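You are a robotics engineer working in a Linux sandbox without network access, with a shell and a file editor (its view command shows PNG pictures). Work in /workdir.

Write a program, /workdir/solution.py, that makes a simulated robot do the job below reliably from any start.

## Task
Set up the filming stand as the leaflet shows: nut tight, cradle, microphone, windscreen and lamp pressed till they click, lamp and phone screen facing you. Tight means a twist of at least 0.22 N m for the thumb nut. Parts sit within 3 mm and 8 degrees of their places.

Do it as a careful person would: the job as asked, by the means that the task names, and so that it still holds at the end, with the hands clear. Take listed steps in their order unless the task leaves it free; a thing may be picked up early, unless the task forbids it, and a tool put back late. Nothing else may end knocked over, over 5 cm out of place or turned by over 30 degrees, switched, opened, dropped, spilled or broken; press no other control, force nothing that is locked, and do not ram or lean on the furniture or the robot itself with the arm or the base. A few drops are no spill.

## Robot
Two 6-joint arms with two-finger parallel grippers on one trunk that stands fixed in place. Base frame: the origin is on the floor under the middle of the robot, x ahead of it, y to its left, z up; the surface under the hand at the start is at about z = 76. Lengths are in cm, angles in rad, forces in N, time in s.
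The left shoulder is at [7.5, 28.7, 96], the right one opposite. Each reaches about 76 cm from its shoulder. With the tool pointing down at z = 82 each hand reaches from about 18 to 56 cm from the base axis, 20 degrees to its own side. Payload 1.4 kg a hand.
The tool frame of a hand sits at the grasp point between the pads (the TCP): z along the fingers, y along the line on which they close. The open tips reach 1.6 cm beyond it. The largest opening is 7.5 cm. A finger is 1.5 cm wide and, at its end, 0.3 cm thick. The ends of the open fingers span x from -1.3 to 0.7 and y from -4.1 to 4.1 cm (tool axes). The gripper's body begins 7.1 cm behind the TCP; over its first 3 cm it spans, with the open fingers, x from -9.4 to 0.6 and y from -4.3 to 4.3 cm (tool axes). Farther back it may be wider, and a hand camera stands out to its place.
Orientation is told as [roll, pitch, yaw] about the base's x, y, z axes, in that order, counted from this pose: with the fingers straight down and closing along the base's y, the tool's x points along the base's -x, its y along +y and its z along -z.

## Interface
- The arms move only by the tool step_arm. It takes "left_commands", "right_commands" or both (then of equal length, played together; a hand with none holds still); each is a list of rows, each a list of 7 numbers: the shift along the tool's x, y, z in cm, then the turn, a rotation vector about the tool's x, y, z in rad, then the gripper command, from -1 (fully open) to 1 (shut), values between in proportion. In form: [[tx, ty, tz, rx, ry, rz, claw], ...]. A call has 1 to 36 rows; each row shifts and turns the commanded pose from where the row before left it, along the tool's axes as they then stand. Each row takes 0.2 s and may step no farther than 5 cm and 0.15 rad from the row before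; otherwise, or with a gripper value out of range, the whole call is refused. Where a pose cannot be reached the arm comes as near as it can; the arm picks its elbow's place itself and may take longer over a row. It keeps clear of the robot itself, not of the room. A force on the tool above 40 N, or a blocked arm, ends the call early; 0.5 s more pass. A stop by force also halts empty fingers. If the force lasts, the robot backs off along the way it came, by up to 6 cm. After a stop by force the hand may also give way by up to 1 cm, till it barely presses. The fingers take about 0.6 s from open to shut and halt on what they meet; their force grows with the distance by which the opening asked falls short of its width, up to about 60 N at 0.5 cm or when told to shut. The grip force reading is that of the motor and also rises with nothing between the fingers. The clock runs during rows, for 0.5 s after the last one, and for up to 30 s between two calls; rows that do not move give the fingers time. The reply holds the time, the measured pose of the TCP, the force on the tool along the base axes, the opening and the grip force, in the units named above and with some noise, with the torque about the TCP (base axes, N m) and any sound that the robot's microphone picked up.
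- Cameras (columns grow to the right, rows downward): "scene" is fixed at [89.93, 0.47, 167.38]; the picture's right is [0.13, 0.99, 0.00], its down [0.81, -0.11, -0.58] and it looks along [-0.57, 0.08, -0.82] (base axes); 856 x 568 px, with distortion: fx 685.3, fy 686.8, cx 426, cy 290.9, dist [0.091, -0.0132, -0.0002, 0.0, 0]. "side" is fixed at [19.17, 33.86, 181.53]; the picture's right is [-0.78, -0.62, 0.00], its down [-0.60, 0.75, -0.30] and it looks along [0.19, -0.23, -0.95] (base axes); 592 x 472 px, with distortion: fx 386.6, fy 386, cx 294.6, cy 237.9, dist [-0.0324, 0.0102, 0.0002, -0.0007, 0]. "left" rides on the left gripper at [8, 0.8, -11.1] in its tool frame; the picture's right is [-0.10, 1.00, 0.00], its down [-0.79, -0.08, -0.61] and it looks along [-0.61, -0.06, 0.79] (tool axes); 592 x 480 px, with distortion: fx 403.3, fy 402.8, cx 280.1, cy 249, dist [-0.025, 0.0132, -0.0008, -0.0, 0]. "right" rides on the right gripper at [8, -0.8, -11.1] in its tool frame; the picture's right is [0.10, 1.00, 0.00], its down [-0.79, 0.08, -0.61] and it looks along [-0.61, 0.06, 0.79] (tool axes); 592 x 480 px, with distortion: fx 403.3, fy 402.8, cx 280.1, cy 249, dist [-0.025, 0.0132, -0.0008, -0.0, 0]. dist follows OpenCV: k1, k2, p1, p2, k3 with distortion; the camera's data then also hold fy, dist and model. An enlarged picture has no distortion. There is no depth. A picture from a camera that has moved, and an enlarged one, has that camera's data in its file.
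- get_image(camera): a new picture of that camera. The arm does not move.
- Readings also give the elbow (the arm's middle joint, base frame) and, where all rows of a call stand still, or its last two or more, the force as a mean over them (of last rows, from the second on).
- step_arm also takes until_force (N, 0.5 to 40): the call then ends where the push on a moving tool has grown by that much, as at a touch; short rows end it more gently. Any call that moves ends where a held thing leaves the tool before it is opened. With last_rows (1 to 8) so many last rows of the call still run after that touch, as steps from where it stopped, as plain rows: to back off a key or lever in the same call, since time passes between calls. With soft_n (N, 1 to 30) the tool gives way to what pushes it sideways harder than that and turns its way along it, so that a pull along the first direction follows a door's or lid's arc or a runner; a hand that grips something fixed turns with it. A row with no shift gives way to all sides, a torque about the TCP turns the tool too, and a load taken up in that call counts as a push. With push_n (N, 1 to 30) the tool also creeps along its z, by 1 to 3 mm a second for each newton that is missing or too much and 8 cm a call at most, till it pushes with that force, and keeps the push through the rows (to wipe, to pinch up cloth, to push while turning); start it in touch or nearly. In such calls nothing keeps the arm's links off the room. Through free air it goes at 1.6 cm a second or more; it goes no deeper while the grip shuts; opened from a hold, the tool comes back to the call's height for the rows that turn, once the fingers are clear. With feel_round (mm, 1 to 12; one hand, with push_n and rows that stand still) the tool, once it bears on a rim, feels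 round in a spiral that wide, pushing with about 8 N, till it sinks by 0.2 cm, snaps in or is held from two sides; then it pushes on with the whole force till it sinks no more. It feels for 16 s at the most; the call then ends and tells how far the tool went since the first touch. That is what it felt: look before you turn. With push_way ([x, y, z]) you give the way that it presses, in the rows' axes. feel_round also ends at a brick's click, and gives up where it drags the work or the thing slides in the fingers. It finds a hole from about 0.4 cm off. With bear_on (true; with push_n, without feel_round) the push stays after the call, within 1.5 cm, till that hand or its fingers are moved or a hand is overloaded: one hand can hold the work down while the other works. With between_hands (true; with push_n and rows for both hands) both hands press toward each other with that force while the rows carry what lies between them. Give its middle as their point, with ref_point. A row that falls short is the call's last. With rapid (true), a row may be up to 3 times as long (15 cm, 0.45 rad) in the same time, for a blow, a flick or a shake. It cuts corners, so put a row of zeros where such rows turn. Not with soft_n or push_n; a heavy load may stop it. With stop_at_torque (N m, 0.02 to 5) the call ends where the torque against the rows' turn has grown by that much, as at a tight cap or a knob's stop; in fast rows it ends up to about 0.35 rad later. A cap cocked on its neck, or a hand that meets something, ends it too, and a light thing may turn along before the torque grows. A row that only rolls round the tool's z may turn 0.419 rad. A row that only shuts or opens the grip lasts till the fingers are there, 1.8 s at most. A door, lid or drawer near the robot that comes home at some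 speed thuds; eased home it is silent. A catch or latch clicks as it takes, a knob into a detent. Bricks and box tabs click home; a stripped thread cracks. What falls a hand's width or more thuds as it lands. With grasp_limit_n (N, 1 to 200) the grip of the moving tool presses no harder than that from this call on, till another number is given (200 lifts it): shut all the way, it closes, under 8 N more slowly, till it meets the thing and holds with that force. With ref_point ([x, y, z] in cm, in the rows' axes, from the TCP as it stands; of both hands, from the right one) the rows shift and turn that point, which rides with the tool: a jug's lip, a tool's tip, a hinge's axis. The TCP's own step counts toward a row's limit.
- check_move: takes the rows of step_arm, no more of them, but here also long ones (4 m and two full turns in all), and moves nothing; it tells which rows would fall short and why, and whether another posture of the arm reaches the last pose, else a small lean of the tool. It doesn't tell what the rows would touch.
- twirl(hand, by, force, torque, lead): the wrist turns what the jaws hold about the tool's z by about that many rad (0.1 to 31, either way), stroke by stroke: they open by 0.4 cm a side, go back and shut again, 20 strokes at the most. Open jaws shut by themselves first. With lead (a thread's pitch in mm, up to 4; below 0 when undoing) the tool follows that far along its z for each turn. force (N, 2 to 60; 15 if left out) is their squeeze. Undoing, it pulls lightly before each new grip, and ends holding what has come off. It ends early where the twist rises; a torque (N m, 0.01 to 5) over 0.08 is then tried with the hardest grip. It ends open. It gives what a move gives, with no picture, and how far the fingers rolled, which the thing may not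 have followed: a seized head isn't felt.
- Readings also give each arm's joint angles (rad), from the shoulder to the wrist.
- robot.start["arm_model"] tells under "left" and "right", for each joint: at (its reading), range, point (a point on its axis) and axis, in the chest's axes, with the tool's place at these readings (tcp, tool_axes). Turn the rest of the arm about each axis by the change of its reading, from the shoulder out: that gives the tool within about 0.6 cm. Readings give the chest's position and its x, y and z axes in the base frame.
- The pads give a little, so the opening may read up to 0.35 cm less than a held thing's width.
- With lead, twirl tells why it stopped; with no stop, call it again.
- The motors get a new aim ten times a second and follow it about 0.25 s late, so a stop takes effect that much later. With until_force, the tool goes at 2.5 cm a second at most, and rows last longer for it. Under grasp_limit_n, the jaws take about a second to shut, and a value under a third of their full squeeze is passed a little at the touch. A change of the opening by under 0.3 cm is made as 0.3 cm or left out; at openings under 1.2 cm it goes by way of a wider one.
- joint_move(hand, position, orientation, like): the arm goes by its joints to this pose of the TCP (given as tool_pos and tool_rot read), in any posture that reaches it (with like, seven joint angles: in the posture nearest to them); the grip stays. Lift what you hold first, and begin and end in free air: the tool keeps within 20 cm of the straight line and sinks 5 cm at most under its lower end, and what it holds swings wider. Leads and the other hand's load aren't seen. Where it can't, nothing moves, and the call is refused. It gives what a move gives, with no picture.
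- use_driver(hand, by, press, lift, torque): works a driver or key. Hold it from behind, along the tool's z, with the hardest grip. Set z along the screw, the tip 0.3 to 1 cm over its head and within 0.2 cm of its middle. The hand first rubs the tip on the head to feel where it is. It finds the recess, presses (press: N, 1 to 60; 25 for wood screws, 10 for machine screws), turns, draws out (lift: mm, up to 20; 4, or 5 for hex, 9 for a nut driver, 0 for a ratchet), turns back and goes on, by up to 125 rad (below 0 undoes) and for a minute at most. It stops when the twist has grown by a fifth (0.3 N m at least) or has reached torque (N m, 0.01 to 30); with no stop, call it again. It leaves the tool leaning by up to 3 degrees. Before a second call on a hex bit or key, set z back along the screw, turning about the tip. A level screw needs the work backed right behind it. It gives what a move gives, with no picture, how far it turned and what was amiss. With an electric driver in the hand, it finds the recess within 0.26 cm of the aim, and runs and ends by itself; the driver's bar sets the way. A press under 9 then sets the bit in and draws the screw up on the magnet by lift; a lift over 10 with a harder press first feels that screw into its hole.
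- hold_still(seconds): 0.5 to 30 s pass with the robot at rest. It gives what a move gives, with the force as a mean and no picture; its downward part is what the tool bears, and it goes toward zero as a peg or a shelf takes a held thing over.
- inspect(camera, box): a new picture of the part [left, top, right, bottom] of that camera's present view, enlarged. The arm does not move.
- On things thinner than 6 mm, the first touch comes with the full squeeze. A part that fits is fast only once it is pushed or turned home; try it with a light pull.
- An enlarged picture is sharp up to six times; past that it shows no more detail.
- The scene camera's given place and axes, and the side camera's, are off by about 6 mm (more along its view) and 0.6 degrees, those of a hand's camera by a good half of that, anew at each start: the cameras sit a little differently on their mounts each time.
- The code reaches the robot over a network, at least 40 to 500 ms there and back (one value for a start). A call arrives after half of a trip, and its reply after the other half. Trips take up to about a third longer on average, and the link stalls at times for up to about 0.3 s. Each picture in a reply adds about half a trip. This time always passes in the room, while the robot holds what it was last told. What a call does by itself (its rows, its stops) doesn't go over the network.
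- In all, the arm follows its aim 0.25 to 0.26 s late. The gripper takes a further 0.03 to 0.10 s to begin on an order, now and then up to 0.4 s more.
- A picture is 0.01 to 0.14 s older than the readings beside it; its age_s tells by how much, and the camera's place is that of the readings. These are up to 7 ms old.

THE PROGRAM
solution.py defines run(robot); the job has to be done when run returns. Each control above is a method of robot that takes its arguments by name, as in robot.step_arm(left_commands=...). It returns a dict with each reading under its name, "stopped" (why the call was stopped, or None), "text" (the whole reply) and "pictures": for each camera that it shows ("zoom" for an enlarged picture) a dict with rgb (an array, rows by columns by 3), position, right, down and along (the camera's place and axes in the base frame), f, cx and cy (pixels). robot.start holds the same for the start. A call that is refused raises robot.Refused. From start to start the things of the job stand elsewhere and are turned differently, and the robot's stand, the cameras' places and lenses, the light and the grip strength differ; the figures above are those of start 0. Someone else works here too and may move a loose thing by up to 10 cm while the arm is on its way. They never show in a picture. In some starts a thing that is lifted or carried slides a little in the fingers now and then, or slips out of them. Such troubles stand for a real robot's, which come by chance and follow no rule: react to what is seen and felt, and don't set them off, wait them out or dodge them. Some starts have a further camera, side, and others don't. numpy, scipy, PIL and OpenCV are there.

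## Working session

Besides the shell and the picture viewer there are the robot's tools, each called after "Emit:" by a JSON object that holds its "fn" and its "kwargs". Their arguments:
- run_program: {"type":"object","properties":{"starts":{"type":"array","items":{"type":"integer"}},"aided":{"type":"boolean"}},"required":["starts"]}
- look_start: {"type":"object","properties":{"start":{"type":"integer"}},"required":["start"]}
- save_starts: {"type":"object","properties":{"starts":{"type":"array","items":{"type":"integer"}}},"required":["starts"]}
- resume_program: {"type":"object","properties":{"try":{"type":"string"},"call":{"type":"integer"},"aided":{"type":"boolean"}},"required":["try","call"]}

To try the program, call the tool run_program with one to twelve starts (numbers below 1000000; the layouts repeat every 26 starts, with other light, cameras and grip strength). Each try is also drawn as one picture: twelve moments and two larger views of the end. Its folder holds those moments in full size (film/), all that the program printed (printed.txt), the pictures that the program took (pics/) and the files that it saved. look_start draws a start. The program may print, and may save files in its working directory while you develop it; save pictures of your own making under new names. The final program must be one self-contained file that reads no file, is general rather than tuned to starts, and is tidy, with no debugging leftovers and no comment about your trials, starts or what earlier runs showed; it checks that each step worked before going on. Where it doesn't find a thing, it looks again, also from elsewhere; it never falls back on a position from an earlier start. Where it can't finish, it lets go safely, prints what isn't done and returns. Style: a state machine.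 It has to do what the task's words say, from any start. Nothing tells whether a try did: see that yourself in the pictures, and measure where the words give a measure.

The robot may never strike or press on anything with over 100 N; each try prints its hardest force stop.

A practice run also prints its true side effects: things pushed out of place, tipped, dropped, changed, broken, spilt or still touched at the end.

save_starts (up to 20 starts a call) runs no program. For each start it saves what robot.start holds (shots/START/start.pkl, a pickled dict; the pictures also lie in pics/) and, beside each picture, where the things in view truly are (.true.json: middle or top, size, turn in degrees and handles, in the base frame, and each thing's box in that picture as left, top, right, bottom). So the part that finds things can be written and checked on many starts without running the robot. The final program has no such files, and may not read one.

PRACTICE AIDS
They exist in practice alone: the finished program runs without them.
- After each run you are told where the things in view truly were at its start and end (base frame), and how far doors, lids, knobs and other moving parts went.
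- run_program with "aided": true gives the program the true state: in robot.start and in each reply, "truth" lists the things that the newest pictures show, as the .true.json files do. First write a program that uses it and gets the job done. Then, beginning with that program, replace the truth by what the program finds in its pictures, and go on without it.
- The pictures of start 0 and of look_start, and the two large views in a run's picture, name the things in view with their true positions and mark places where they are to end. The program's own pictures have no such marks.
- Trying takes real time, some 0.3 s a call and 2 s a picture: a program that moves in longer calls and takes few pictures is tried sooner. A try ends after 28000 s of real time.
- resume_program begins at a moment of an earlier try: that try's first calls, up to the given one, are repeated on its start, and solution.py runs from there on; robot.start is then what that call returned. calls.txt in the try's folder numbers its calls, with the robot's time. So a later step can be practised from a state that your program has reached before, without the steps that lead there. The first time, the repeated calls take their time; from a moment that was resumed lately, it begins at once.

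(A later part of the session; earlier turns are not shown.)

```bash
cd /workdir && cat src/belief.py src/world.py
```

```text
# ---------------------------------------------------------------- what is known of all poses

class Belief:
    """A tree of frames, with the joint covariance of six error terms for each."""

    def __init__(self):
        self.frames, self.covariance = [], np.zeros((0, 0))

    def add(self, frame):
        self.frames.append(frame)
        self.covariance = np.pad(self.covariance, (0, 6))
        return slice(len(self.covariance) - 6, len(self.covariance))

    def values(self):
        return [frame.value for frame in self.frames]

    def set(self, values, step=None):
        """Takes up earlier values, changed by a step in the error terms."""
        for frame, value in zip(self.frames, values):
            frame.value = value
            if step is not None and step[frame.slot].any():
                frame.nudge(step[frame.slot])
        self.refresh()

    def refresh(self):
        for frame in sorted(self.frames, key=lambda f: len(f.line())):
            frame.T = frame.local() if frame.parent is None else frame.parent.T @ frame.local()

    def spread(self, frame, other, point):
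        """How uncertain a point of one frame is against another frame, along x, y and z."""
        J = np.c_[np.eye(3), -skew(point)] @ (frame.jacobian() - other.jacobian())
        return np.sqrt(np.maximum(np.diag(J @ self.covariance @ J.T), 0))


class Frame:
    """A pose that rides on another; with a shape it is a thing. Its error is a twist in its parent's axes."""

    def __init__(self, belief, name, parent=None, value=np.eye(4), shape=None, blur=-0.04):
        self.belief, self.name, self.parent, self.value, self.shape, self.blur = belief, name, parent, value, shape, blur
        self.slot = belief.add(self)
        self.T = self.basis() @ self.local()

    @property
    def position(self):
        return self.T[:3, 3]

    def basis(self):
        return np.eye(4) if self.parent is None else self.parent.T

    def line(self):
        """This frame and all that it rides on."""
        return [self] + (self.parent.line() if self.parent else [])

    def local(self):
        return self.value

    def nudge(self, step):
        self.value = screw(step) @ self.value

    def twists(self):
        return adjoint(self.basis())

    def jacobian(self):
        """Its twist in the base frame for each of the belief's error terms."""
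        J = np.zeros((6, len(self.belief.covariance)))
        for frame in self.line():
            J[:, frame.slot] = frame.twists()
        return J

    def loosen(self, shift, degrees, about=None):
        """Adds doubt, along and about the axes of a pose (by default the base's axes at its own place)."""
        spreads = np.r_[np.broadcast_to(shift, 3), np.radians(np.broadcast_to(degrees, 3))]
        A = adjoint(inv(self.basis()) @ (pose(self.position) if about is None else about)) * spreads
        self.belief.covariance[self.slot, self.slot] += A @ A.T
        return self

    def fade(self, keep):
        """Keeps only this share of its error's ties to the rest."""
        self.belief.covariance[self.slot] *= keep
        self.belief.covariance[:, self.slot] *= keep

    def put(self, parent, T):
        """Sets it at a pose in the base frame, riding on a parent and free of doubt."""
        self.parent = parent
        self.value = inv(self.basis()) @ T
        self.fade(0)
        self.belief.refresh()
        return self


class Flange(Frame):
    """Where the joints put the tool; its value is what each joint is off from its reading."""

    def __init__(self, belief, parent, chain, doubt):
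        self.chain, self.reading = chain, chain.zero
        super().__init__(belief, 'flange', parent, np.zeros(6))
        belief.covariance[self.slot, self.slot] = np.diag(np.radians(doubt) ** 2)

    def local(self):
        return self.chain.forward(self.reading + self.value)

    def nudge(self, step):
        self.value = self.value + step

    def twists(self):
        return adjoint(self.basis()) @ self.chain.twists(self.reading + self.value)


# ---------------------------------------------------------------- the scene

TABLE, BOARD = 76.0, 0.9  # height of the top, and thickness of the board on it
SHAPES = dict(foot=foot_shape, remote=remote_shape, bar=bar_shape, nut=nut_shape, cradle=cradle_shape,
              microphone=microphone_shape, windscreen=windscreen_shape, phone=phone_shape, lamp=lamp_shape)
HOLDERS = dict(foot=pose([5, 0, 0]), bar=pose([-12, 1, 1]), phone=pose([7.5, -32, 0]) @ turn(Z, 90), lamp=pose([7, 30, 1.2]))
LOOSE = dict(  # the turns that tell a resting part's poses apart, and points of it that show a tone
    windscreen=(1, [(RED, lathe([(1.1, 0.8), (1.1, 2.0), (0.7, 3.2)], 6).reshape(-1, 3))]),
    nut=(1, [(RED, at_height(circle(1.2, 12), 1.2))]),
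    remote=(16, [(RED, at_height(circle(0.3, 4) + [0, 0.71], 1.2)), (LIGHT, at_height(inset(EGG, 0.4), 1.1))]),
    cradle=(24, [(DARK, np.mgrid[0:1, -3.4:3.5:1.7, 0.5:2.8:1.1].reshape(3, -1).T)]),
    microphone=(24, [(DARK, lathe([(0.5, z) for z in (0.4, 1.1, 1.8, 2.5, 3.7)], 4).reshape(-1, 3))]))
TWINS = dict(cradle=pose(3.16 * Z) @ turn(X, 180), microphone=pose(4.02 * Z) @ turn(X, 180), remote=turn(Z, 180))
Trial = namedtuple('Trial', 'merit fit values covariance')


def room_shape():
    """The table and the leaflet, in the board's frame."""
    leaflet = np.array([at_height(rectangle(depth, 46) + [x, 0], z) for x, depth, z in ((30, 19.5, -0.9), (33, 1.0, 28))])
    return Shape(4.0).solid(box((-17, 60), (-100, 100), (-5, -BOARD))).solid(leaflet)


class World:
    """The arms, the cameras and the things, as far as they have been seen."""

    def __init__(self, robot):
        self.robot, self.belief = robot, Belief()
        self.arms = {side: Arm(robot, self.belief, side) for side in HANDS}
        self.lenses = {side: arm.lens for side, arm in self.arms.items()}
        self.fixed = [name for name in ('scene', 'side') if name in robot.start['pictures']]
        for name in self.fixed:
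            picture = robot.start['pictures'][name]
            camera = Frame(self.belief, name, None, camera_pose(picture))
            self.lenses[name] = Lens(picture, camera.loosen([0.6, 0.6, 1.2], 0.6, camera.T))
        self.board = Frame(self.belief, 'board', None, pose([45, 5, TABLE + BOARD]), board_shape())
        self.room = Frame(self.belief, 'room', self.board, shape=room_shape())
        self.things = {name: Frame(self.belief, name, self.board, HOLDERS.get(name, pose()), make())
                       for name, make in SHAPES.items()}
        self.missing = {self.things[name] for name in LOOSE}
        self.votes = dict.fromkeys(self.things.values(), 0.0)  # by how much each part's pose is ahead of its twin

    def known(self):
        return [self.board] + [thing for thing in self.things.values() if thing not in self.missing]

    def holder(self, thing):
        return next((arm for arm in self.arms.values() if thing.parent is arm.hand), None)

    def other(self, arm):
        return self.arms[HANDS[arm.sign > 0]]

    def obstacles(self, without=()):
        return [(thing.shape, thing.T, 0.0) for thing in self.known() + [self.room] if thing not in without]

    def solids(self):
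        return self.known() + [self.room] + [body for arm in self.arms.values() for body in arm.bodies]

    def take(self, name, point=None, radius=0.0):
        """A new view, enlarged round a point if one is given."""
        lens = self.lenses[name]
        if point is not None:
            middle, depth = lens.project(point)
            half = lens.size * max(1 / 12, radius * lens.f / max(depth, 1) / lens.size[1])
            if half[1] < 0.42 * lens.size[1]:
                middle = np.clip(middle, half, lens.size - half)
                reply = self.robot.inspect(camera=name, box=[int(v) for v in np.r_[middle - half, middle + half]])
                return View(reply['pictures']['zoom'], lens.camera)
        return View(self.robot.get_image(camera=name)['pictures'][name], lens.camera)

    def fit(self, views, bodies, count=3):
        return Fit(self.belief, views, bodies, self.solids()).solve(count)

    def trials(self, frame, bodies, views, doubts, about=None, turned=np.eye(4)):
        """Fits things with ever wider doubts (cm, degrees) of a frame, till the views bear them out; changes nothing."""
        belief, home, covariance, tried = self.belief, self.belief.values(), self.belief.covariance, []
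        for shift, degrees in doubts:
            belief.covariance, frame.value = covariance.copy(), frame.value @ turned
            belief.refresh()
            frame.loosen(shift, degrees, about)
            fit = self.fit(views, bodies)
            tried.append(Trial(fit.quality - 0.05 * len(tried), fit, belief.values(), belief.covariance))
            belief.set(home)
            if fit.quality > 0.62:
                break
        belief.covariance = covariance
        return max(tried, key=lambda trial: trial.merit)

    def adopt(self, trial):
        """Takes up a trial's result if the views bear it out."""
        if trial.fit.quality > 0.3:
            self.belief.covariance = trial.covariance
            self.belief.set(trial.values)
            trial.fit.keep()
        return trial.fit.quality

    def learn(self, view, bodies):
        """Ties a view to things that it shows."""
        arm = self.arms.get(view.camera.name)
        doubts = [(0, 0), (0.3, 1.0)] if arm and bodies is not arm.fingers else [(0, 0)]
        return self.adopt(self.trials(arm.hand if arm else view.camera, bodies, [view], doubts))

    def look(self, cameras, point=None, radius=0.0, without=None):
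        """New views, each tied to the things that it shows, but for one that may have moved."""
        views = []
        for name in cameras:
            own = name in self.arms and point is not None and length(self.arms[name].hand.position - point) < 18
            views.append(self.take(name, None if own else point, radius))
            if own:
                self.learn(views[-1], self.arms[name].fingers)
            self.learn(views[-1], [thing for thing in self.known() if without not in thing.line()])
        return views

    def watchers(self, thing, point, first):
        """The cameras that add the most to a first one's view of a thing round a point, the best first."""
        cloud = apply(thing.T, thing.shape.cloud)
        cloud = cloud[np.argsort(length(cloud - point))[:max(20, (length(cloud - point) < 4).sum())]]
        others, merits = [body for body in self.solids() if body is not thing], {}
        for name, lens in self.lenses.items():
            shown, ray = lens.shows(cloud, others).mean(), point - lens.camera.position
            if name != first and shown > 0.2:
                across = length(np.cross(unit(ray), unit(point - self.lenses[first].camera.position)))
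                merits[name] = shown * (0.3 + across) * min(lens.f / length(ray), 8)
        return sorted(merits, key=merits.get, reverse=True)

    def shown(self, thing, views):
        """The largest share of a thing that one of the views should show."""
        others = [body for body in self.solids() if body is not thing]
        return max(view.shows(apply(thing.T, thing.shape.cloud), others).mean() for view in views)

    def measure(self, thing, views, doubts, about=None):
        """Fits a thing anew; gives how well the views bear it out, and whether it turned out to lie end for end."""
        about = pose(apply(thing.T, thing.shape.middle)) if about is None else about
        best, turned = self.trials(thing, [thing], views, doubts, about), False
        if thing.name in TWINS and self.votes[thing] < 150:
            twin = self.trials(thing, [thing], views, doubts, about, TWINS[thing.name])
            votes = self.votes[thing] + best.fit.support(thing) - twin.fit.support(thing)
            turned = votes < 0 and twin.fit.quality > 0.3
            best, self.votes[thing] = (twin, -votes) if turned else (best, max(votes, 0))
        return self.adopt(best), turned

    def find_board(self, views):
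        """Searches the table within the arms' reach for the board with the things in its holders."""
        doubts, tried = self.belief.covariance.copy(), []
        for x, y in itertools.product((35, 45, 55), (-9, 0, 9, 18)):
            self.board.put(None, pose([x, y, TABLE + BOARD])).loosen([4, 4, 0.3], [0.1, 0.1, 2])
            fit = self.fit(views[:1], self.known(), 1)
            tried.append((fit.quality, self.board.T))
            fit.drop()
        self.belief.covariance = doubts
        self.board.put(None, max(tried, key=lambda t: t[0])[1]).loosen([1.5, 1.5, 0.3], [0.1, 0.1, 1])
        if self.learn(views[0], self.known()) < 0.3:
            return False
        for view in views[1:]:
            self.learn(view, self.known())
        for name in HOLDERS:
            self.things[name].loosen([0.06, 0.06, 0.02], [0.3, 0.3, 0.4])
        return True

    def shader(self, view):
        """A function that tells how far points (in the board's frame) show a tone against the bare board."""
        cells = np.mgrid[-16:16.1:2, -42:42.1:2, 0:1].reshape(3, -1).T
        bare = view.shows(apply(self.board.T, cells), self.solids())
        if bare.sum() < 12:
            return None
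        colours = np.log(view.colours(view.project(apply(self.board.T, cells[bare]))[0][None])[0] + 14)
        backdrop = np.median(colours[cKDTree(cells[bare]).query(cells, min(45, bare.sum()))[1]], 1).reshape(17, 43, 3)
        free, log = np.ones(view.size[::-1], np.uint8), np.log(view.rgb + 14)
        for body in self.solids():
            for corners in body.shape.corners[body is self.board or body is self.room:]:
                uv, depth = view.project(apply(body.T, corners))
                if depth.min() > 1:
                    cv2.fillConvexPoly(free, cv2.convexHull(np.clip(uv, -9000, 9000).astype(np.int32)), 0)

        def shade(points, tone):
            uv = view.project(apply(self.board.T, points))[0].round().astype(int)
            inside = ((uv >= 0) & (uv < view.size)).all(-1)
            u, v = np.moveaxis(uv * inside[..., None], -1, 0)
            i, j = np.moveaxis(np.clip((points[..., :2] + [17, 43]) // 2, 0, [16, 42]).astype(int), -1, 0)
            r, g, b = np.moveaxis(log[v, u] - backdrop[i, j], -1, 0)
            level = {RED: (r - g - 0.15) / 0.25, DARK: (-g - 0.15) / 0.45 - np.maximum(r - g - 0.2, 0) / 0.2,
                     LIGHT: np.minimum((b - 0.04) / 0.14, (b - r + 0.04) / 0.06)}[tone]
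            return np.where(inside & (free[v, u] > 0), np.clip(level, 0, 1), np.nan)
        return shade

    def spots(self, thing, views):
        """The likeliest poses of a loose part, by its tones in the views."""
        rest, (turns, marks) = RESTS[thing.name], LOOSE[thing.name]
        shaders = [shade for shade in map(self.shader, views) if shade]

        def mean(points, tone):
            found = np.array([shade(points, tone) for shade in shaders]).reshape(-1, *points.shape[:-1])
            return np.nansum(found, (0, -1)) / (np.isfinite(found).sum((0, -1)) + 0.4 * points.shape[-2])

        grid = pose(np.mgrid[-18:18.1:0.6, -44:44.1:0.6, 0:1].reshape(3, -1).T)
        taken = np.vstack([apply(inv(self.board.T) @ other.T, other.shape.cloud) for other in self.known()])
        taken = cKDTree(taken[(taken[:, 2] > 0.3) & (taken[:, 2] < 3.5), :2])
        grid, tone = grid[taken.query(grid[:, :2, 3])[0] > 1.6], marks[0][0]
        blobs = mean(apply(grid, at_height(circle(0.4, 4), 1.1)), tone) - 0.6 * mean(apply(grid, at_height(circle(3.5, 8), 0.3)), tone)
        poses = (grid[np.argsort(-blobs)[:500], None] @ turn(Z, np.arange(turns) * 360 / turns) @ rest).reshape(-1, 4, 4)
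        body = apply(rest, thing.shape.cloud)[:, :2]
        rim = body[np.argmax(body @ circle(1, 16).T, 0)] + circle(1.3, 16)
        scores = np.mean([mean(apply(poses, points), t) for t, points in marks], 0)
        scores -= 0.6 * mean(apply(poses @ inv(rest), at_height(rim, 0.3)), marks[-1][0])
        scores *= taken.query(apply(poses, marks[-1][1])[..., :2])[0].min(1) > 0.3
        middles, chosen = apply(poses, thing.shape.cloud.mean(0)), []
        while len(chosen) < 6 and scores.max() > (0.55 * chosen[0][0] if chosen else 0.15):
            best = scores.argmax()
            chosen.append((scores[best], self.board.T @ poses[best]))
            scores[(length(middles - middles[best]) < 2.5) & (angle_between(poses, poses[best]) < 100)] = 0
        return chosen

    def rest(self, thing, T, shift=0.5, degrees=8.0):
        """Takes a thing to lie on the board about there."""
        self.missing.discard(thing)
        about = pose(apply(T, thing.shape.cloud.mean(0)))
        thing.put(self.board, T).loosen([shift, shift, 0.02], [0.3, 0.3, degrees], about)

    def search(self, thing, views):
        """Looks for a loose part all over the board; gives how well it was found, and where."""
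        self.missing.add(thing)
        results = [(0.0, thing.T)]
        for score, T in self.spots(thing, views):
            self.rest(thing, T)
            fit = self.fit(views, [thing], 1)
            results.append((fit.share(thing) * min(1.0, 0.4 + score), thing.T))
        self.missing.add(thing)
        return max(results, key=lambda result: result[0])

    def find(self, things, views):
        """Finds these parts, the plainest first, so that none is taken for another."""
        self.missing.update(things)
        self.votes.update(dict.fromkeys(things, 0.0))
        found = {thing: self.search(thing, views) for thing in things}
        for thing in sorted(things, key=lambda thing: -found[thing][0]):
            score, T = found[thing]
            if any(length(T[:3, 3] - other.position) < 4 for other in things if other not in self.missing):
                score, T = self.search(thing, views)
            if score > 0.25:
                self.rest(thing, T, 0.3, 4.0)
        return found
```

```bash
cd /workdir && cat src/arm.py src/plan.py
```

```text
# ---------------------------------------------------------------- moving the arms

class Setback(Exception):
    """A step went wrong in a way that another try may mend."""


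class Arm:
    """One arm. Its joints are springs with friction, so each aim is led by the lag that its joint will show."""
    STIFFNESS = np.array([8000, 8000, 8000, 1000, 1000, 1000])  # N cm / rad

    def __init__(self, robot, belief, side):
        start = robot.start
        self.robot, self.belief, self.side, self.sign = robot, belief, side, 1 if side == 'left' else -1
        self.chain = Chain(start['arm_model'][side], np.array(start['chest position']))
        self.aim = self.read_pose(start)
        mount = inv(self.aim) @ camera_pose(start['pictures'][side])
        self.base = Frame(belief, 'base').loosen(0.1, 0.05, pose(self.chain.points[0]))
        self.flange = Flange(belief, self.base, self.chain, [0.7, 0.7, 0.7, 1.8, 1.8, 2.5])
        self.hand = Frame(belief, 'palm', self.flange, shape=palm_shape(mount), blur=0.3)
        self.camera = Frame(belief, side, self.hand, mount).loosen(0.25, 0.2)
        self.fingers = [Frame(belief, 'finger', self.hand, shape=finger_shape(s), blur=0.03) for s in (1, -1)]
        self.links = [Frame(belief, 'link', self.base, shape=shape, blur=0.5) for shape in link_shapes(self.chain)]
        self.bodies = [self.hand, *self.fingers, *self.links]
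        self.lens = Lens(start['pictures'][side], self.camera)
        self.lag = np.radians([[0, 0.28], [0.12, 0.58], [-0.35, 0.55], [0.15, 0.45], [0.05, 0.33], [0, 0.38]])  # sag, friction
        self.lag_doubt = np.tile(np.diag(np.radians([0.3, 0.15]) ** 2), (6, 1, 1))
        self.claw, self.load, self.clicked = -1.0, np.zeros(6), False
        self.read(start)

    @property
    def q(self):
        return self.flange.reading

    def read_pose(self, reply):
        return pose(reply[self.side + '_tool_pos'], Rotation.from_euler('xyz', reply[self.side + '_tool_rot']).as_matrix() @ TOOL_DOWN)

    def read(self, reply):
        """Takes in a reply's readings; the farther the arm went, the less its last sighting counts."""
        q = self.chain.inverse(self.read_pose(reply))
        moved = length(q - self.q)
        self.flange.reading, self.width = q, reply[self.side + '_grip_width']
        self.force, self.torque = np.array(reply[self.side + '_wrist_force']), np.array(reply[self.side + '_ft_torque'])
        keep = math.exp(-moved / 0.6 - 0.03 * (moved > 0.001))
        self.hand.value = between(np.eye(4), self.hand.value, keep)
        self.hand.fade(keep)
        self.hand.loosen(0.1 * math.sqrt(1 - keep ** 2), 0.3 * math.sqrt(1 - keep ** 2))
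        self.lag_doubt += np.diag([0.004, 0.001]) ** 2 * moved + np.diag([0.0003, 0.0001]) ** 2
        for finger, s in zip(self.fingers, (1, -1)):
            finger.value = pose(Y * s * self.width / 2)
        for link, T in zip(self.links, self.chain.links(q + self.flange.value)[1:]):
            link.value = T
        self.belief.refresh()

    def joints_for(self, T):
        """The readings at which the hand truly has this pose."""
        return self.chain.inverse(inv(self.base.T) @ T @ inv(self.hand.value)) - self.flange.value

    def pose_at(self, q):
        return self.base.T @ self.chain.forward(q + self.flange.value) @ self.hand.value

    def placed(self, q, width):
        """Palm, fingers and links for a stack of readings: each a shape, its poses and the margin that it needs."""
        hand, links = self.pose_at(q), self.base.T @ self.chain.links(q + self.flange.value)
        fingers = [(f.shape, hand @ pose(np.multiply.outer(s * width / 2, Y)), 0.0) for f, s in zip(self.fingers, (1, -1))]
        return [(self.hand.shape, hand, 0.5), *fingers, *[(link.shape, links[:, k + 1], 0.8) for k, link in enumerate(self.links)]]

    def obstacles(self, q, width):
        return [(shape, poses[0], margin + 0.5) for shape, poses, margin in self.placed(q[None], width)]

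    @staticmethod
    def sweep(change):
        """About how far the hand's parts move for a change of the joints."""
        return length(change * [50, 50, 45, 25, 22, 13])

    def send(self, aims, **options):
        """Plays these commanded poses."""
        for first in range(0, len(aims), 36):
            chunk = aims[first:first + 36]
            steps = inv(np.array([self.aim, *chunk[:-1]])) @ chunk
            rows = np.c_[steps[:, :3, 3], rotvec(steps[:, :3, :3]), np.full(len(steps), self.claw)]
            reply = self.robot.step_arm(**{self.side + '_commands': rows.tolist()}, **options)
            self.read(reply)
            self.aim = chunk[-1]
            self.clicked |= any(sound in str(reply.get('heard')) for sound in ('snap', 'click'))
            if reply['stopped'] or 'out of reach' in reply['text']:
                self.anchor(reply)
                raise Setback(reply['stopped'] or f'the {self.side} hand fell short')

    def anchor(self, reply):
        """After a call that was cut short, makes the place where the arm stands its commanded pose."""
        self.aim, self.load = self.read_pose(reply), np.zeros(6)
        if not reply['stopped']:
            with contextlib.suppress(self.robot.Refused):
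                self.read(self.robot.joint_move(hand=self.side, position=reply[self.side + '_tool_pos'],
                                                orientation=reply[self.side + '_tool_rot'], like=reply[self.side + '_joint angles']))

    def follow(self, path, load=None):
        """Follows a path of readings; load is how far the joints are to be wound up against a contact."""
        sag, friction = self.lag.T
        before, anchor, last = self.q, self.q, self.chain.inverse(self.aim)
        lead, commands = np.clip(last - self.q - sag - self.load, -friction - 0.004, friction + 0.004), []
        for target, wound in zip(path, np.broadcast_to(0 if load is None else load, np.shape(path))):
            way = np.sign(target - anchor) * (np.abs(target - anchor) > 0.0006)
            least = np.where(np.abs(target - before) < 0.006, np.maximum(friction, way * lead), friction)
            lead, anchor = np.where(way, way * least, lead), np.where(way, target, anchor)
            command = target + sag + lead + wound
            command = np.clip(command, self.chain.limits[:, 0] + 0.01, self.chain.limits[:, 1] - 0.01)
            A, B = self.chain.forward(np.array([last, command]))
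            pieces = 1 + int(max(length(A[:3, 3] - B[:3, 3]) / 4.5, angle_between(A, B) / 7.8))
            commands.extend(np.linspace(last, command, pieces + 1)[1:])
            last = command
        unloaded, self.load = load is None and not self.load.any(), wound
        self.send(self.chain.forward(np.array(commands + [last])))
        if unloaded:
            for j in np.flatnonzero((np.abs(anchor - before) > 0.008) & (lead * (anchor - before) > 0)):
                row = np.array([1, np.sign(lead[j])])
                gain = self.lag_doubt[j] @ row / (row @ self.lag_doubt[j] @ row + 0.002 ** 2)
                self.lag[j] += gain * np.clip(last[j] - self.q[j] - row @ self.lag[j], -0.02, 0.02)
                self.lag_doubt[j] -= np.outer(gain, row @ self.lag_doubt[j])
            self.lag[:, 1] = np.clip(self.lag[:, 1], 0.002, 0.025)

    def travel(self, vias):
        """Goes through these joint angles, easing in and out at each."""
        path = [self.q]
        for via in vias:
            rows = 3 + int(max(self.sweep(via - path[-1]) / 3.2, np.abs(via - path[-1]).max() / 0.085))
            path.extend(path[-1] + np.outer(1 - np.cos(np.linspace(0, math.pi, rows + 1)[1:]), via - path[-1]) / 2)
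        self.follow(np.array(path[1:]))

    def winding(self, force, point, torque=(0, 0, 0)):
        """How far the joints have to be wound up to put this force on a point, and this torque (N cm)."""
        return self.flange.twists().T @ np.r_[force, np.cross(point, force) + torque] / self.STIFFNESS

    def line(self, T, pace=1.0):
        """The readings on a straight way of the hand, with at most this many cm to a row."""
        rows = 1 + int(max(length(T[:3, 3] - self.hand.position), angle_between(T, self.hand.T) / 4) / pace)
        return self.joints_for(between(self.hand.T, T, np.arange(1, rows + 1) / rows))

    def settle(self, T, point=None, within=(0.08, 0.08, 0.2), degrees=1.2, tries=4):
        """Nudges the hand to a pose, till a point that rides with it (by default the TCP) is this near its place.

        A joint never stops just where it should, so each nudge uses only those joints that are worth that scatter."""
        local = np.zeros(3) if point is None else apply(inv(self.hand.T), point)
        scale = 1 / np.r_[np.broadcast_to(within, 3), np.radians([degrees] * 3)]
        for left in range(tries, -1, -1):
            here = apply(self.hand.T, local)
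            error = scale * np.r_[apply(T, local) - here, rotvec(T[:3, :3] @ self.hand.T[:3, :3].T)]
            if length(error) < 1 or not left:
                return length(error) < 1
            if length(error / scale * [1, 1, 1, 10, 10, 10]) > 0.6:
                self.follow(self.line(T, 0.7))
                continue
            effects = scale[:, None] * (adjoint(pose(-here)) @ self.flange.twists())
            choices = []
            for joints in itertools.product((0, 1), repeat=6):
                A = effects * joints
                step = np.linalg.solve(A.T @ A + 2000 * np.eye(6), A.T @ error)
                choices.append((length(error - A @ step) ** 2 + 2000 * step @ step + (A * A).sum() * 0.002 ** 2, step))
            self.follow([self.q + min(choices[1:], key=lambda choice: choice[0])[1]])

    def grip(self, width, force=None):
        self.claw = float(np.clip(1 - 2 * width / OPEN, -1, 1))
        self.send(np.array([self.aim] * (3 if force else 2)), **({'grasp_limit_n': force} if force else {}))


# ---------------------------------------------------------------- planning

Hold = namedtuple('Hold', 'arm grasp')
Move = namedtuple('Move', 'hold goal aloft onward')  # who holds the part, where it is to go, and the move after that
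LIFT, PLAY = 3.0, 1.4  # how high a part is raised from its place; how much wider than the part the fingers open
NEVER = 1000.0


def backed(T, by):
    return T @ pose(-np.multiply.outer(by, Z))


def raised(T, by):
    return pose(np.multiply.outer(by, Z)) @ T


def clearance(bodies, obstacles, most):
    """The least gap, beyond their margins, between moving bodies and obstacles (each a shape, poses and a margin)."""
    gaps = np.full(len(bodies[0][1]), float(most))
    for other, place, spare in obstacles:
        back = inv(place)
        for shape, poses, margin in bodies:
            gaps = np.minimum(gaps, other.gap(shape, back @ poses, most + margin + spare) - margin - spare)
    return gaps


def tight_cost(gap, least, ample):
    return NEVER if gap < least else 2 * max(1 - gap / ample, 0) ** 2


def reach_costs(holds, poses, rise):
    """How near its limits the arm comes with each hold (rows) at each pose of the part (columns)."""
    costs = np.zeros((len(holds), len(poses)), np.float32)
    for k, (arm, grasp) in enumerate(holds):
        tool = poses @ grasp.T
        q = arm.joints_for(np.array([tool, backed(tool, grasp.depth), raised(tool, rise)]))
        margin = (arm.chain.margin(q) + [[0], [0.04], [0.02]]).min(0)
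        costs[k] = np.where((margin > 0.07 - 0.1 * grasp.slack) & (np.ptp(q, axis=0).max(-1) < 0.9), 0.25 / np.maximum(margin, 0.07), NEVER)
    return costs


def contact_cost(world, hold, thing, T, rise, play=PLAY):
    """How tight it is to hold a part at a pose, to raise it from there, and to come and go with open fingers."""
    (arm, grasp), obstacles = hold, world.obstacles([thing])
    poses = np.concatenate([backed(T @ grasp.T, grasp.depth * np.array([0, 0.5, 1])), raised(T @ grasp.T, rise * np.array([0.5, 1]))])
    palm, *bodies = arm.placed(arm.joints_for(poses), np.minimum(grasp.width + play * np.array([1, 1, 1, 0, 0]), OPEN))
    return (tight_cost(clearance(bodies[:2], obstacles, 0.4).min(), 0.1 - grasp.slack, 0.4)
            + tight_cost(clearance([palm] + bodies[2:], obstacles, 1.2).min(), 0.05 - grasp.slack, 1.2))


def handover_cost(world, thing, giver, taker, T):
    """How tight it is for one hand to take a part from the other at a pose."""
    gaps = []
    for (arm, grasp), (other, grip) in ((giver, taker), (taker, giver)):
        poses = backed(T @ grasp.T, grasp.depth * np.array([0, 0.5, 1]))
        bodies = arm.placed(arm.joints_for(poses), min(grasp.width + PLAY, OPEN))
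        gaps.append(clearance(bodies, other.obstacles(other.joints_for(T @ grip.T), grip.width), 2.0).min())
        if gaps[-1] < 0.3:
            return NEVER
        gaps.append(clearance(bodies + [(thing.shape, np.array([T] * 3), 0.0)], world.obstacles([thing]), 4.0).min() - 2)
        gaps.append(clearance(bodies[3:], [(thing.shape, T, 0.0)], 2.0).min())
    return tight_cost(min(gaps), 0.3, 2.0)


def crowding(holds):
    """For each pair of holds on a part in the air, how much the hands are in each other's way."""
    balls = np.array([[0, 0, 0.8, 1.0], [-1.5, 0, -2.5, 2.4], [-4, 0, -8, 6.0], [8, 0, -12, 2.2], [-4.4, 0, -17, 5]])
    middles = apply(np.array([hold.grasp.T for hold in holds]), balls[:, :3])
    gaps = np.min([length(middles[:, None, a] - middles[None, :, b]) - balls[a, 3] - balls[b, 3]
                   for a, b in itertools.product(range(len(balls)), repeat=2)], 0)
    sides = np.array([hold.arm.sign for hold in holds])
    return np.where((gaps > 0.8) & (sides[:, None] != sides), 2 + 2 / np.maximum(gaps, 0.8), NEVER)


def usable_grasps(thing, arm):
    """The grasps of a part with which the hand itself keeps off it, each with the way that the fingers go in."""
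    usable, part, depths = [], [(thing.shape, np.eye(4), 0.0)], np.arange(2.5, 8.1, 0.5)
    for grasp in GRASPS[thing.name]():
        poses = backed(grasp.T, np.array([0, 2.0]))
        fingers = [(f.shape, poses @ pose(Y * s * (grasp.width / 2 + 0.6)), 0.0) for f, s in zip(arm.fingers, (1, -1))]
        if clearance(fingers + [(arm.hand.shape, poses, 0.5)], part, 0.5).min() > 0.15:
            poses = backed(grasp.T, depths)
            gaps = clearance([(arm.fingers[0].shape, poses @ pose(Y * y), 0.0) for y in (0, -0.3)], part, 1.5)
            usable.append(grasp._replace(depth=depths[np.argmax((gaps > 1.2) | (depths > 7.9))]))
    return usable


def resting_places(world, thing):
    """Free places on the board at which a part can be set down."""
    if thing.name not in RESTS:
        return np.zeros((0, 4, 4))
    spots = world.board.T @ pose(np.mgrid[-11:9.1:4, -34:34.1:4, 0:1].reshape(3, -1).T)
    taken = np.vstack([apply(other.T, other.shape.cloud) for other in world.known() if other is not thing])
    free = cKDTree(taken[taken[:, 2] > world.board.position[2] + 0.5, :2]).query(spots[:, :2, 3])[0]
    on_foot = (np.abs(apply(inv(world.things['foot'].T), spots[:, :3, 3])[:, :2]) < [6, 10]).all(1)
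    spots = spots[(free > thing.shape.half.max() + 2) & ~on_foot]
    spots = spots[np.argsort(np.abs(spots[:, 1, 3]))[:20]]
    return (spots[:, None] @ turn(Z, np.arange(0, 360, 30 if LOOSE[thing.name][0] > 1 else 360)) @ RESTS[thing.name]).reshape(-1, 4, 4)


def meeting_places(thing):
    """Poses in the air before the robot at which a part can change hands."""
    middles = np.random.default_rng(0).uniform([30, -10, 92], [46, 10, 108], (600, 3))
    return pose(middles, Rotation.random(600, random_state=0).as_matrix()) @ pose(-thing.shape.middle)


class Route:
    """The cheapest chain of holds from where a part is to one of its seats.

    Reach is tabled for all holds at once; clearance is costly, so it is added only along the chain that is ahead."""

    def __init__(self, world, step, grasps, seats, shunned):
        self.world, self.thing, self.seats, self.rise = world, world.things[step.part], seats, step.entry + 1.5
        self.holds = [Hold(arm, grasp) for arm in world.arms.values() for grasp in grasps]
        self.holder = world.holder(self.thing)
        if self.holder:
            held = inv(self.thing.value)
            like = min(grasps, key=lambda g: length(g.T[:3, 3] - held[:3, 3]) + angle_between(g.T, held) / 20)
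            self.holds.append(Hold(self.holder, like._replace(T=held, slack=0.4)))
            self.first = np.r_[np.full(len(self.holds) - 1, NEVER), 0]
        else:
            self.first = reach_costs(self.holds, self.thing.T[None], LIFT)[:, 0]
        self.own = np.array([grasp.cost + 1.5 * sum(arm is other and angle_between(grasp.T, T) < 20 for other, T in shunned)
                             for arm, grasp in self.holds])
        self.last = reach_costs(self.holds, seats, self.rise)
        for k, (arm, grasp) in enumerate(self.holds):
            if step.fasten == 'press':
                self.last[k] += 0.1 * length((seats @ grasp.T @ [-4.4, 0, -24, 1] - seats[:, :, 3])[:, :2])
        self.passing, self.checked, self.chosen = None, set(), {}

    def table_passages(self):
        rests, meetings = resting_places(self.world, self.thing), meeting_places(self.thing)
        self.stations, self.crowding = np.concatenate([rests, meetings]), crowding(self.holds)
        self.aloft = np.arange(len(self.stations)) >= len(rests)
        self.through = np.c_[reach_costs(self.holds, rests, LIFT), reach_costs(self.holds, meetings, 0.0)]
        on_board, in_air = ([(part + row).min(1, initial=NEVER) for row in part] for part in np.hsplit(self.through, [len(rests)]))
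        self.passing = 4 + np.minimum(on_board, in_air + self.crowding)

    def check(self, table, index, cost):
        """Adds a test's result to a table's entry, once; tells whether it was there already."""
        if (id(table), index) in self.checked:
            return True
        self.checked.add((id(table), index))
        table[index] += cost()
        return False

    def passage(self, i, j):
        """Chooses where the part passes from one hold to the next; gives what that costs beyond the table's figure."""
        costs = lambda: self.through[i] + self.through[j] + self.aloft * self.crowding[i, j]
        best = NEVER
        for m in np.argsort(costs())[:8]:
            if costs()[m] < best - 0.5:
                extra = handover_cost(self.world, self.thing, self.holds[i], self.holds[j], self.stations[m]) if self.aloft[m] else 0
                for k in () if self.aloft[m] else (i, j):
                    self.check(self.through, (k, m), lambda: contact_cost(self.world, self.holds[k], self.thing, self.stations[m], LIFT))
                if costs()[m] + extra < best:
                    best, self.chosen[i, j] = costs()[m] + extra, m
        return max(4 + best - self.passing[i, j], 0)

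    def cheapest(self):
        """The cheapest chain by the tables as they stand, and its cost."""
        value = end = self.own + self.last.min(1)
        choices = []
        for _ in range(0 if self.passing is None else 2):
            onward = self.own[:, None] + self.passing + value
            choices.insert(0, np.where(end <= onward.min(1), -1, onward.argmin(1)))
            value = np.minimum(end, onward.min(1))
        chain = [int(np.argmin(self.first + value))]
        for choice in choices:
            if choice[chain[-1]] < 0:
                break
            chain.append(int(choice[chain[-1]]))
        return chain, (self.first + value).min()

    def solve(self):
        world, thing, holds = self.world, self.thing, self.holds
        while True:
            chain, cost = self.cheapest()
            a, z, pairs = chain[0], chain[-1], list(zip(chain, chain[1:]))
            seat = int(self.last[z].argmin())
            if self.passing is None and cost > 11:
                self.table_passages()
            elif cost >= NEVER:
                raise Setback(f'no hold takes the {thing.name} to its place')
            elif (self.check(self.first, a, lambda: 0 if self.holder else contact_cost(world, holds[a], thing, thing.T, LIFT))
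                  and self.check(self.last, (z, seat), lambda: contact_cost(world, holds[z], thing, self.seats[seat], self.rise, 0.8))
                  and all(self.check(self.passing, pair, lambda: self.passage(*pair)) for pair in pairs)):
                move = Move(holds[z], self.seats[seat], False, None)
                for i, j in pairs[::-1]:
                    move = Move(holds[i], self.stations[self.chosen[i, j]], self.aloft[self.chosen[i, j]], move)
                return move


def widest_stroke(world, nut):
    """The hold and the headings, clockwise, over which a hand can turn the nut the farthest."""
    headings, strokes = np.arange(210, -211, -5), []
    for arm, lean in itertools.product(world.arms.values(), (0, 12, 24, 34, 44, 54)):
        grasp = Grasp(low_pinch([0, 0, 0.4], 0, lean, 0.7), 3.46, 0.0, 5.0)
        tools = pose(nut.position) @ turn(Z, headings) @ grasp.T
        q = arm.joints_for(np.array([tools, raised(tools, -1.0), backed(tools, grasp.depth)]))
        good = (arm.chain.margin(q).min(0) > 0.12) & np.r_[False, np.abs(np.diff(q[0], axis=0)).max(1) < 0.3]
        if good.any():
            good[good] = clearance(arm.placed(q[0, good], grasp.width + PLAY), world.obstacles([nut]), 0.3) > 0.1
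        strokes += [(Hold(arm, grasp), headings[a:b]) for a, b in np.flatnonzero(np.diff(np.r_[0, good, 0])).reshape(-1, 2)]
    if not strokes:
        raise Setback('no hand can turn it')
    return max(strokes, key=lambda stroke: len(stroke[1]))


def free_way(world, arm, goal):
    """Joint angles to pass through on a free way to a goal, with what the hand holds."""
    held = [thing for thing in world.known() if thing.parent is arm.hand]
    other = world.other(arm)
    obstacles = world.obstacles(held) + other.obstacles(other.q, other.width)

    def gaps(q):
        bodies = arm.placed(q, arm.width)
        load = [(thing.shape, bodies[0][1] @ thing.value, 0.0) for thing in held]
        return np.minimum(clearance(bodies + load, obstacles, 2.3), clearance(load, bodies[3:5], 2.3) if load else 2.3)

    def free(a, b):
        q = np.linspace(a, b, 3 + int(arm.sweep(b - a) / 2.5))
        needed = np.minimum((allowed + 0.15 * arm.sweep(q[:, None] - ends)).min(1), 2.0)
        return all((gaps(q[k::3]) >= needed[k::3]).all() for k in (1, 0, 2))

    ends = np.array([arm.q, goal])
    allowed = gaps(ends) - 0.25
    if free(*ends):
        return [goal]
    rng, trees = np.random.default_rng(0), ([[ends[0]]], [[ends[1]]])
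    for k in range(500):
        grown, opposite = trees[k % 2], trees[1 - k % 2]
        branch = grown[rng.integers(len(grown))]
        toward = branch[-1] + rng.uniform(0, 0.4) * rng.integers(2) * (opposite[0][0] - branch[-1])
        via = arm.joints_for(pose(rng.normal([-4, 0, 6], [6, 6, 5]) * rng.uniform(0.3, 1.3)) @ arm.pose_at(toward))
        via = np.clip(via + rng.normal(0, 0.002 * min(k, 150), 6), *(arm.chain.limits + [0.12, -0.12]).T)
        if arm.chain.margin(via) < 0.05 or not free(branch[-1], via):
            continue
        grown.append(branch + [via])
        for rest in sorted(opposite, key=lambda b: arm.sweep(b[-1] - via))[:2]:
            if free(via, rest[-1]):
                path = (grown[-1] + rest[::-1])[::1 if k % 2 == 0 else -1]
                for i in range(len(path) - 2, 0, -1):
                    if free(path[i - 1], path[i + 1]):
                        del path[i]
                return path[1:]
    raise Setback(f'the {arm.side} arm has no free way')
```

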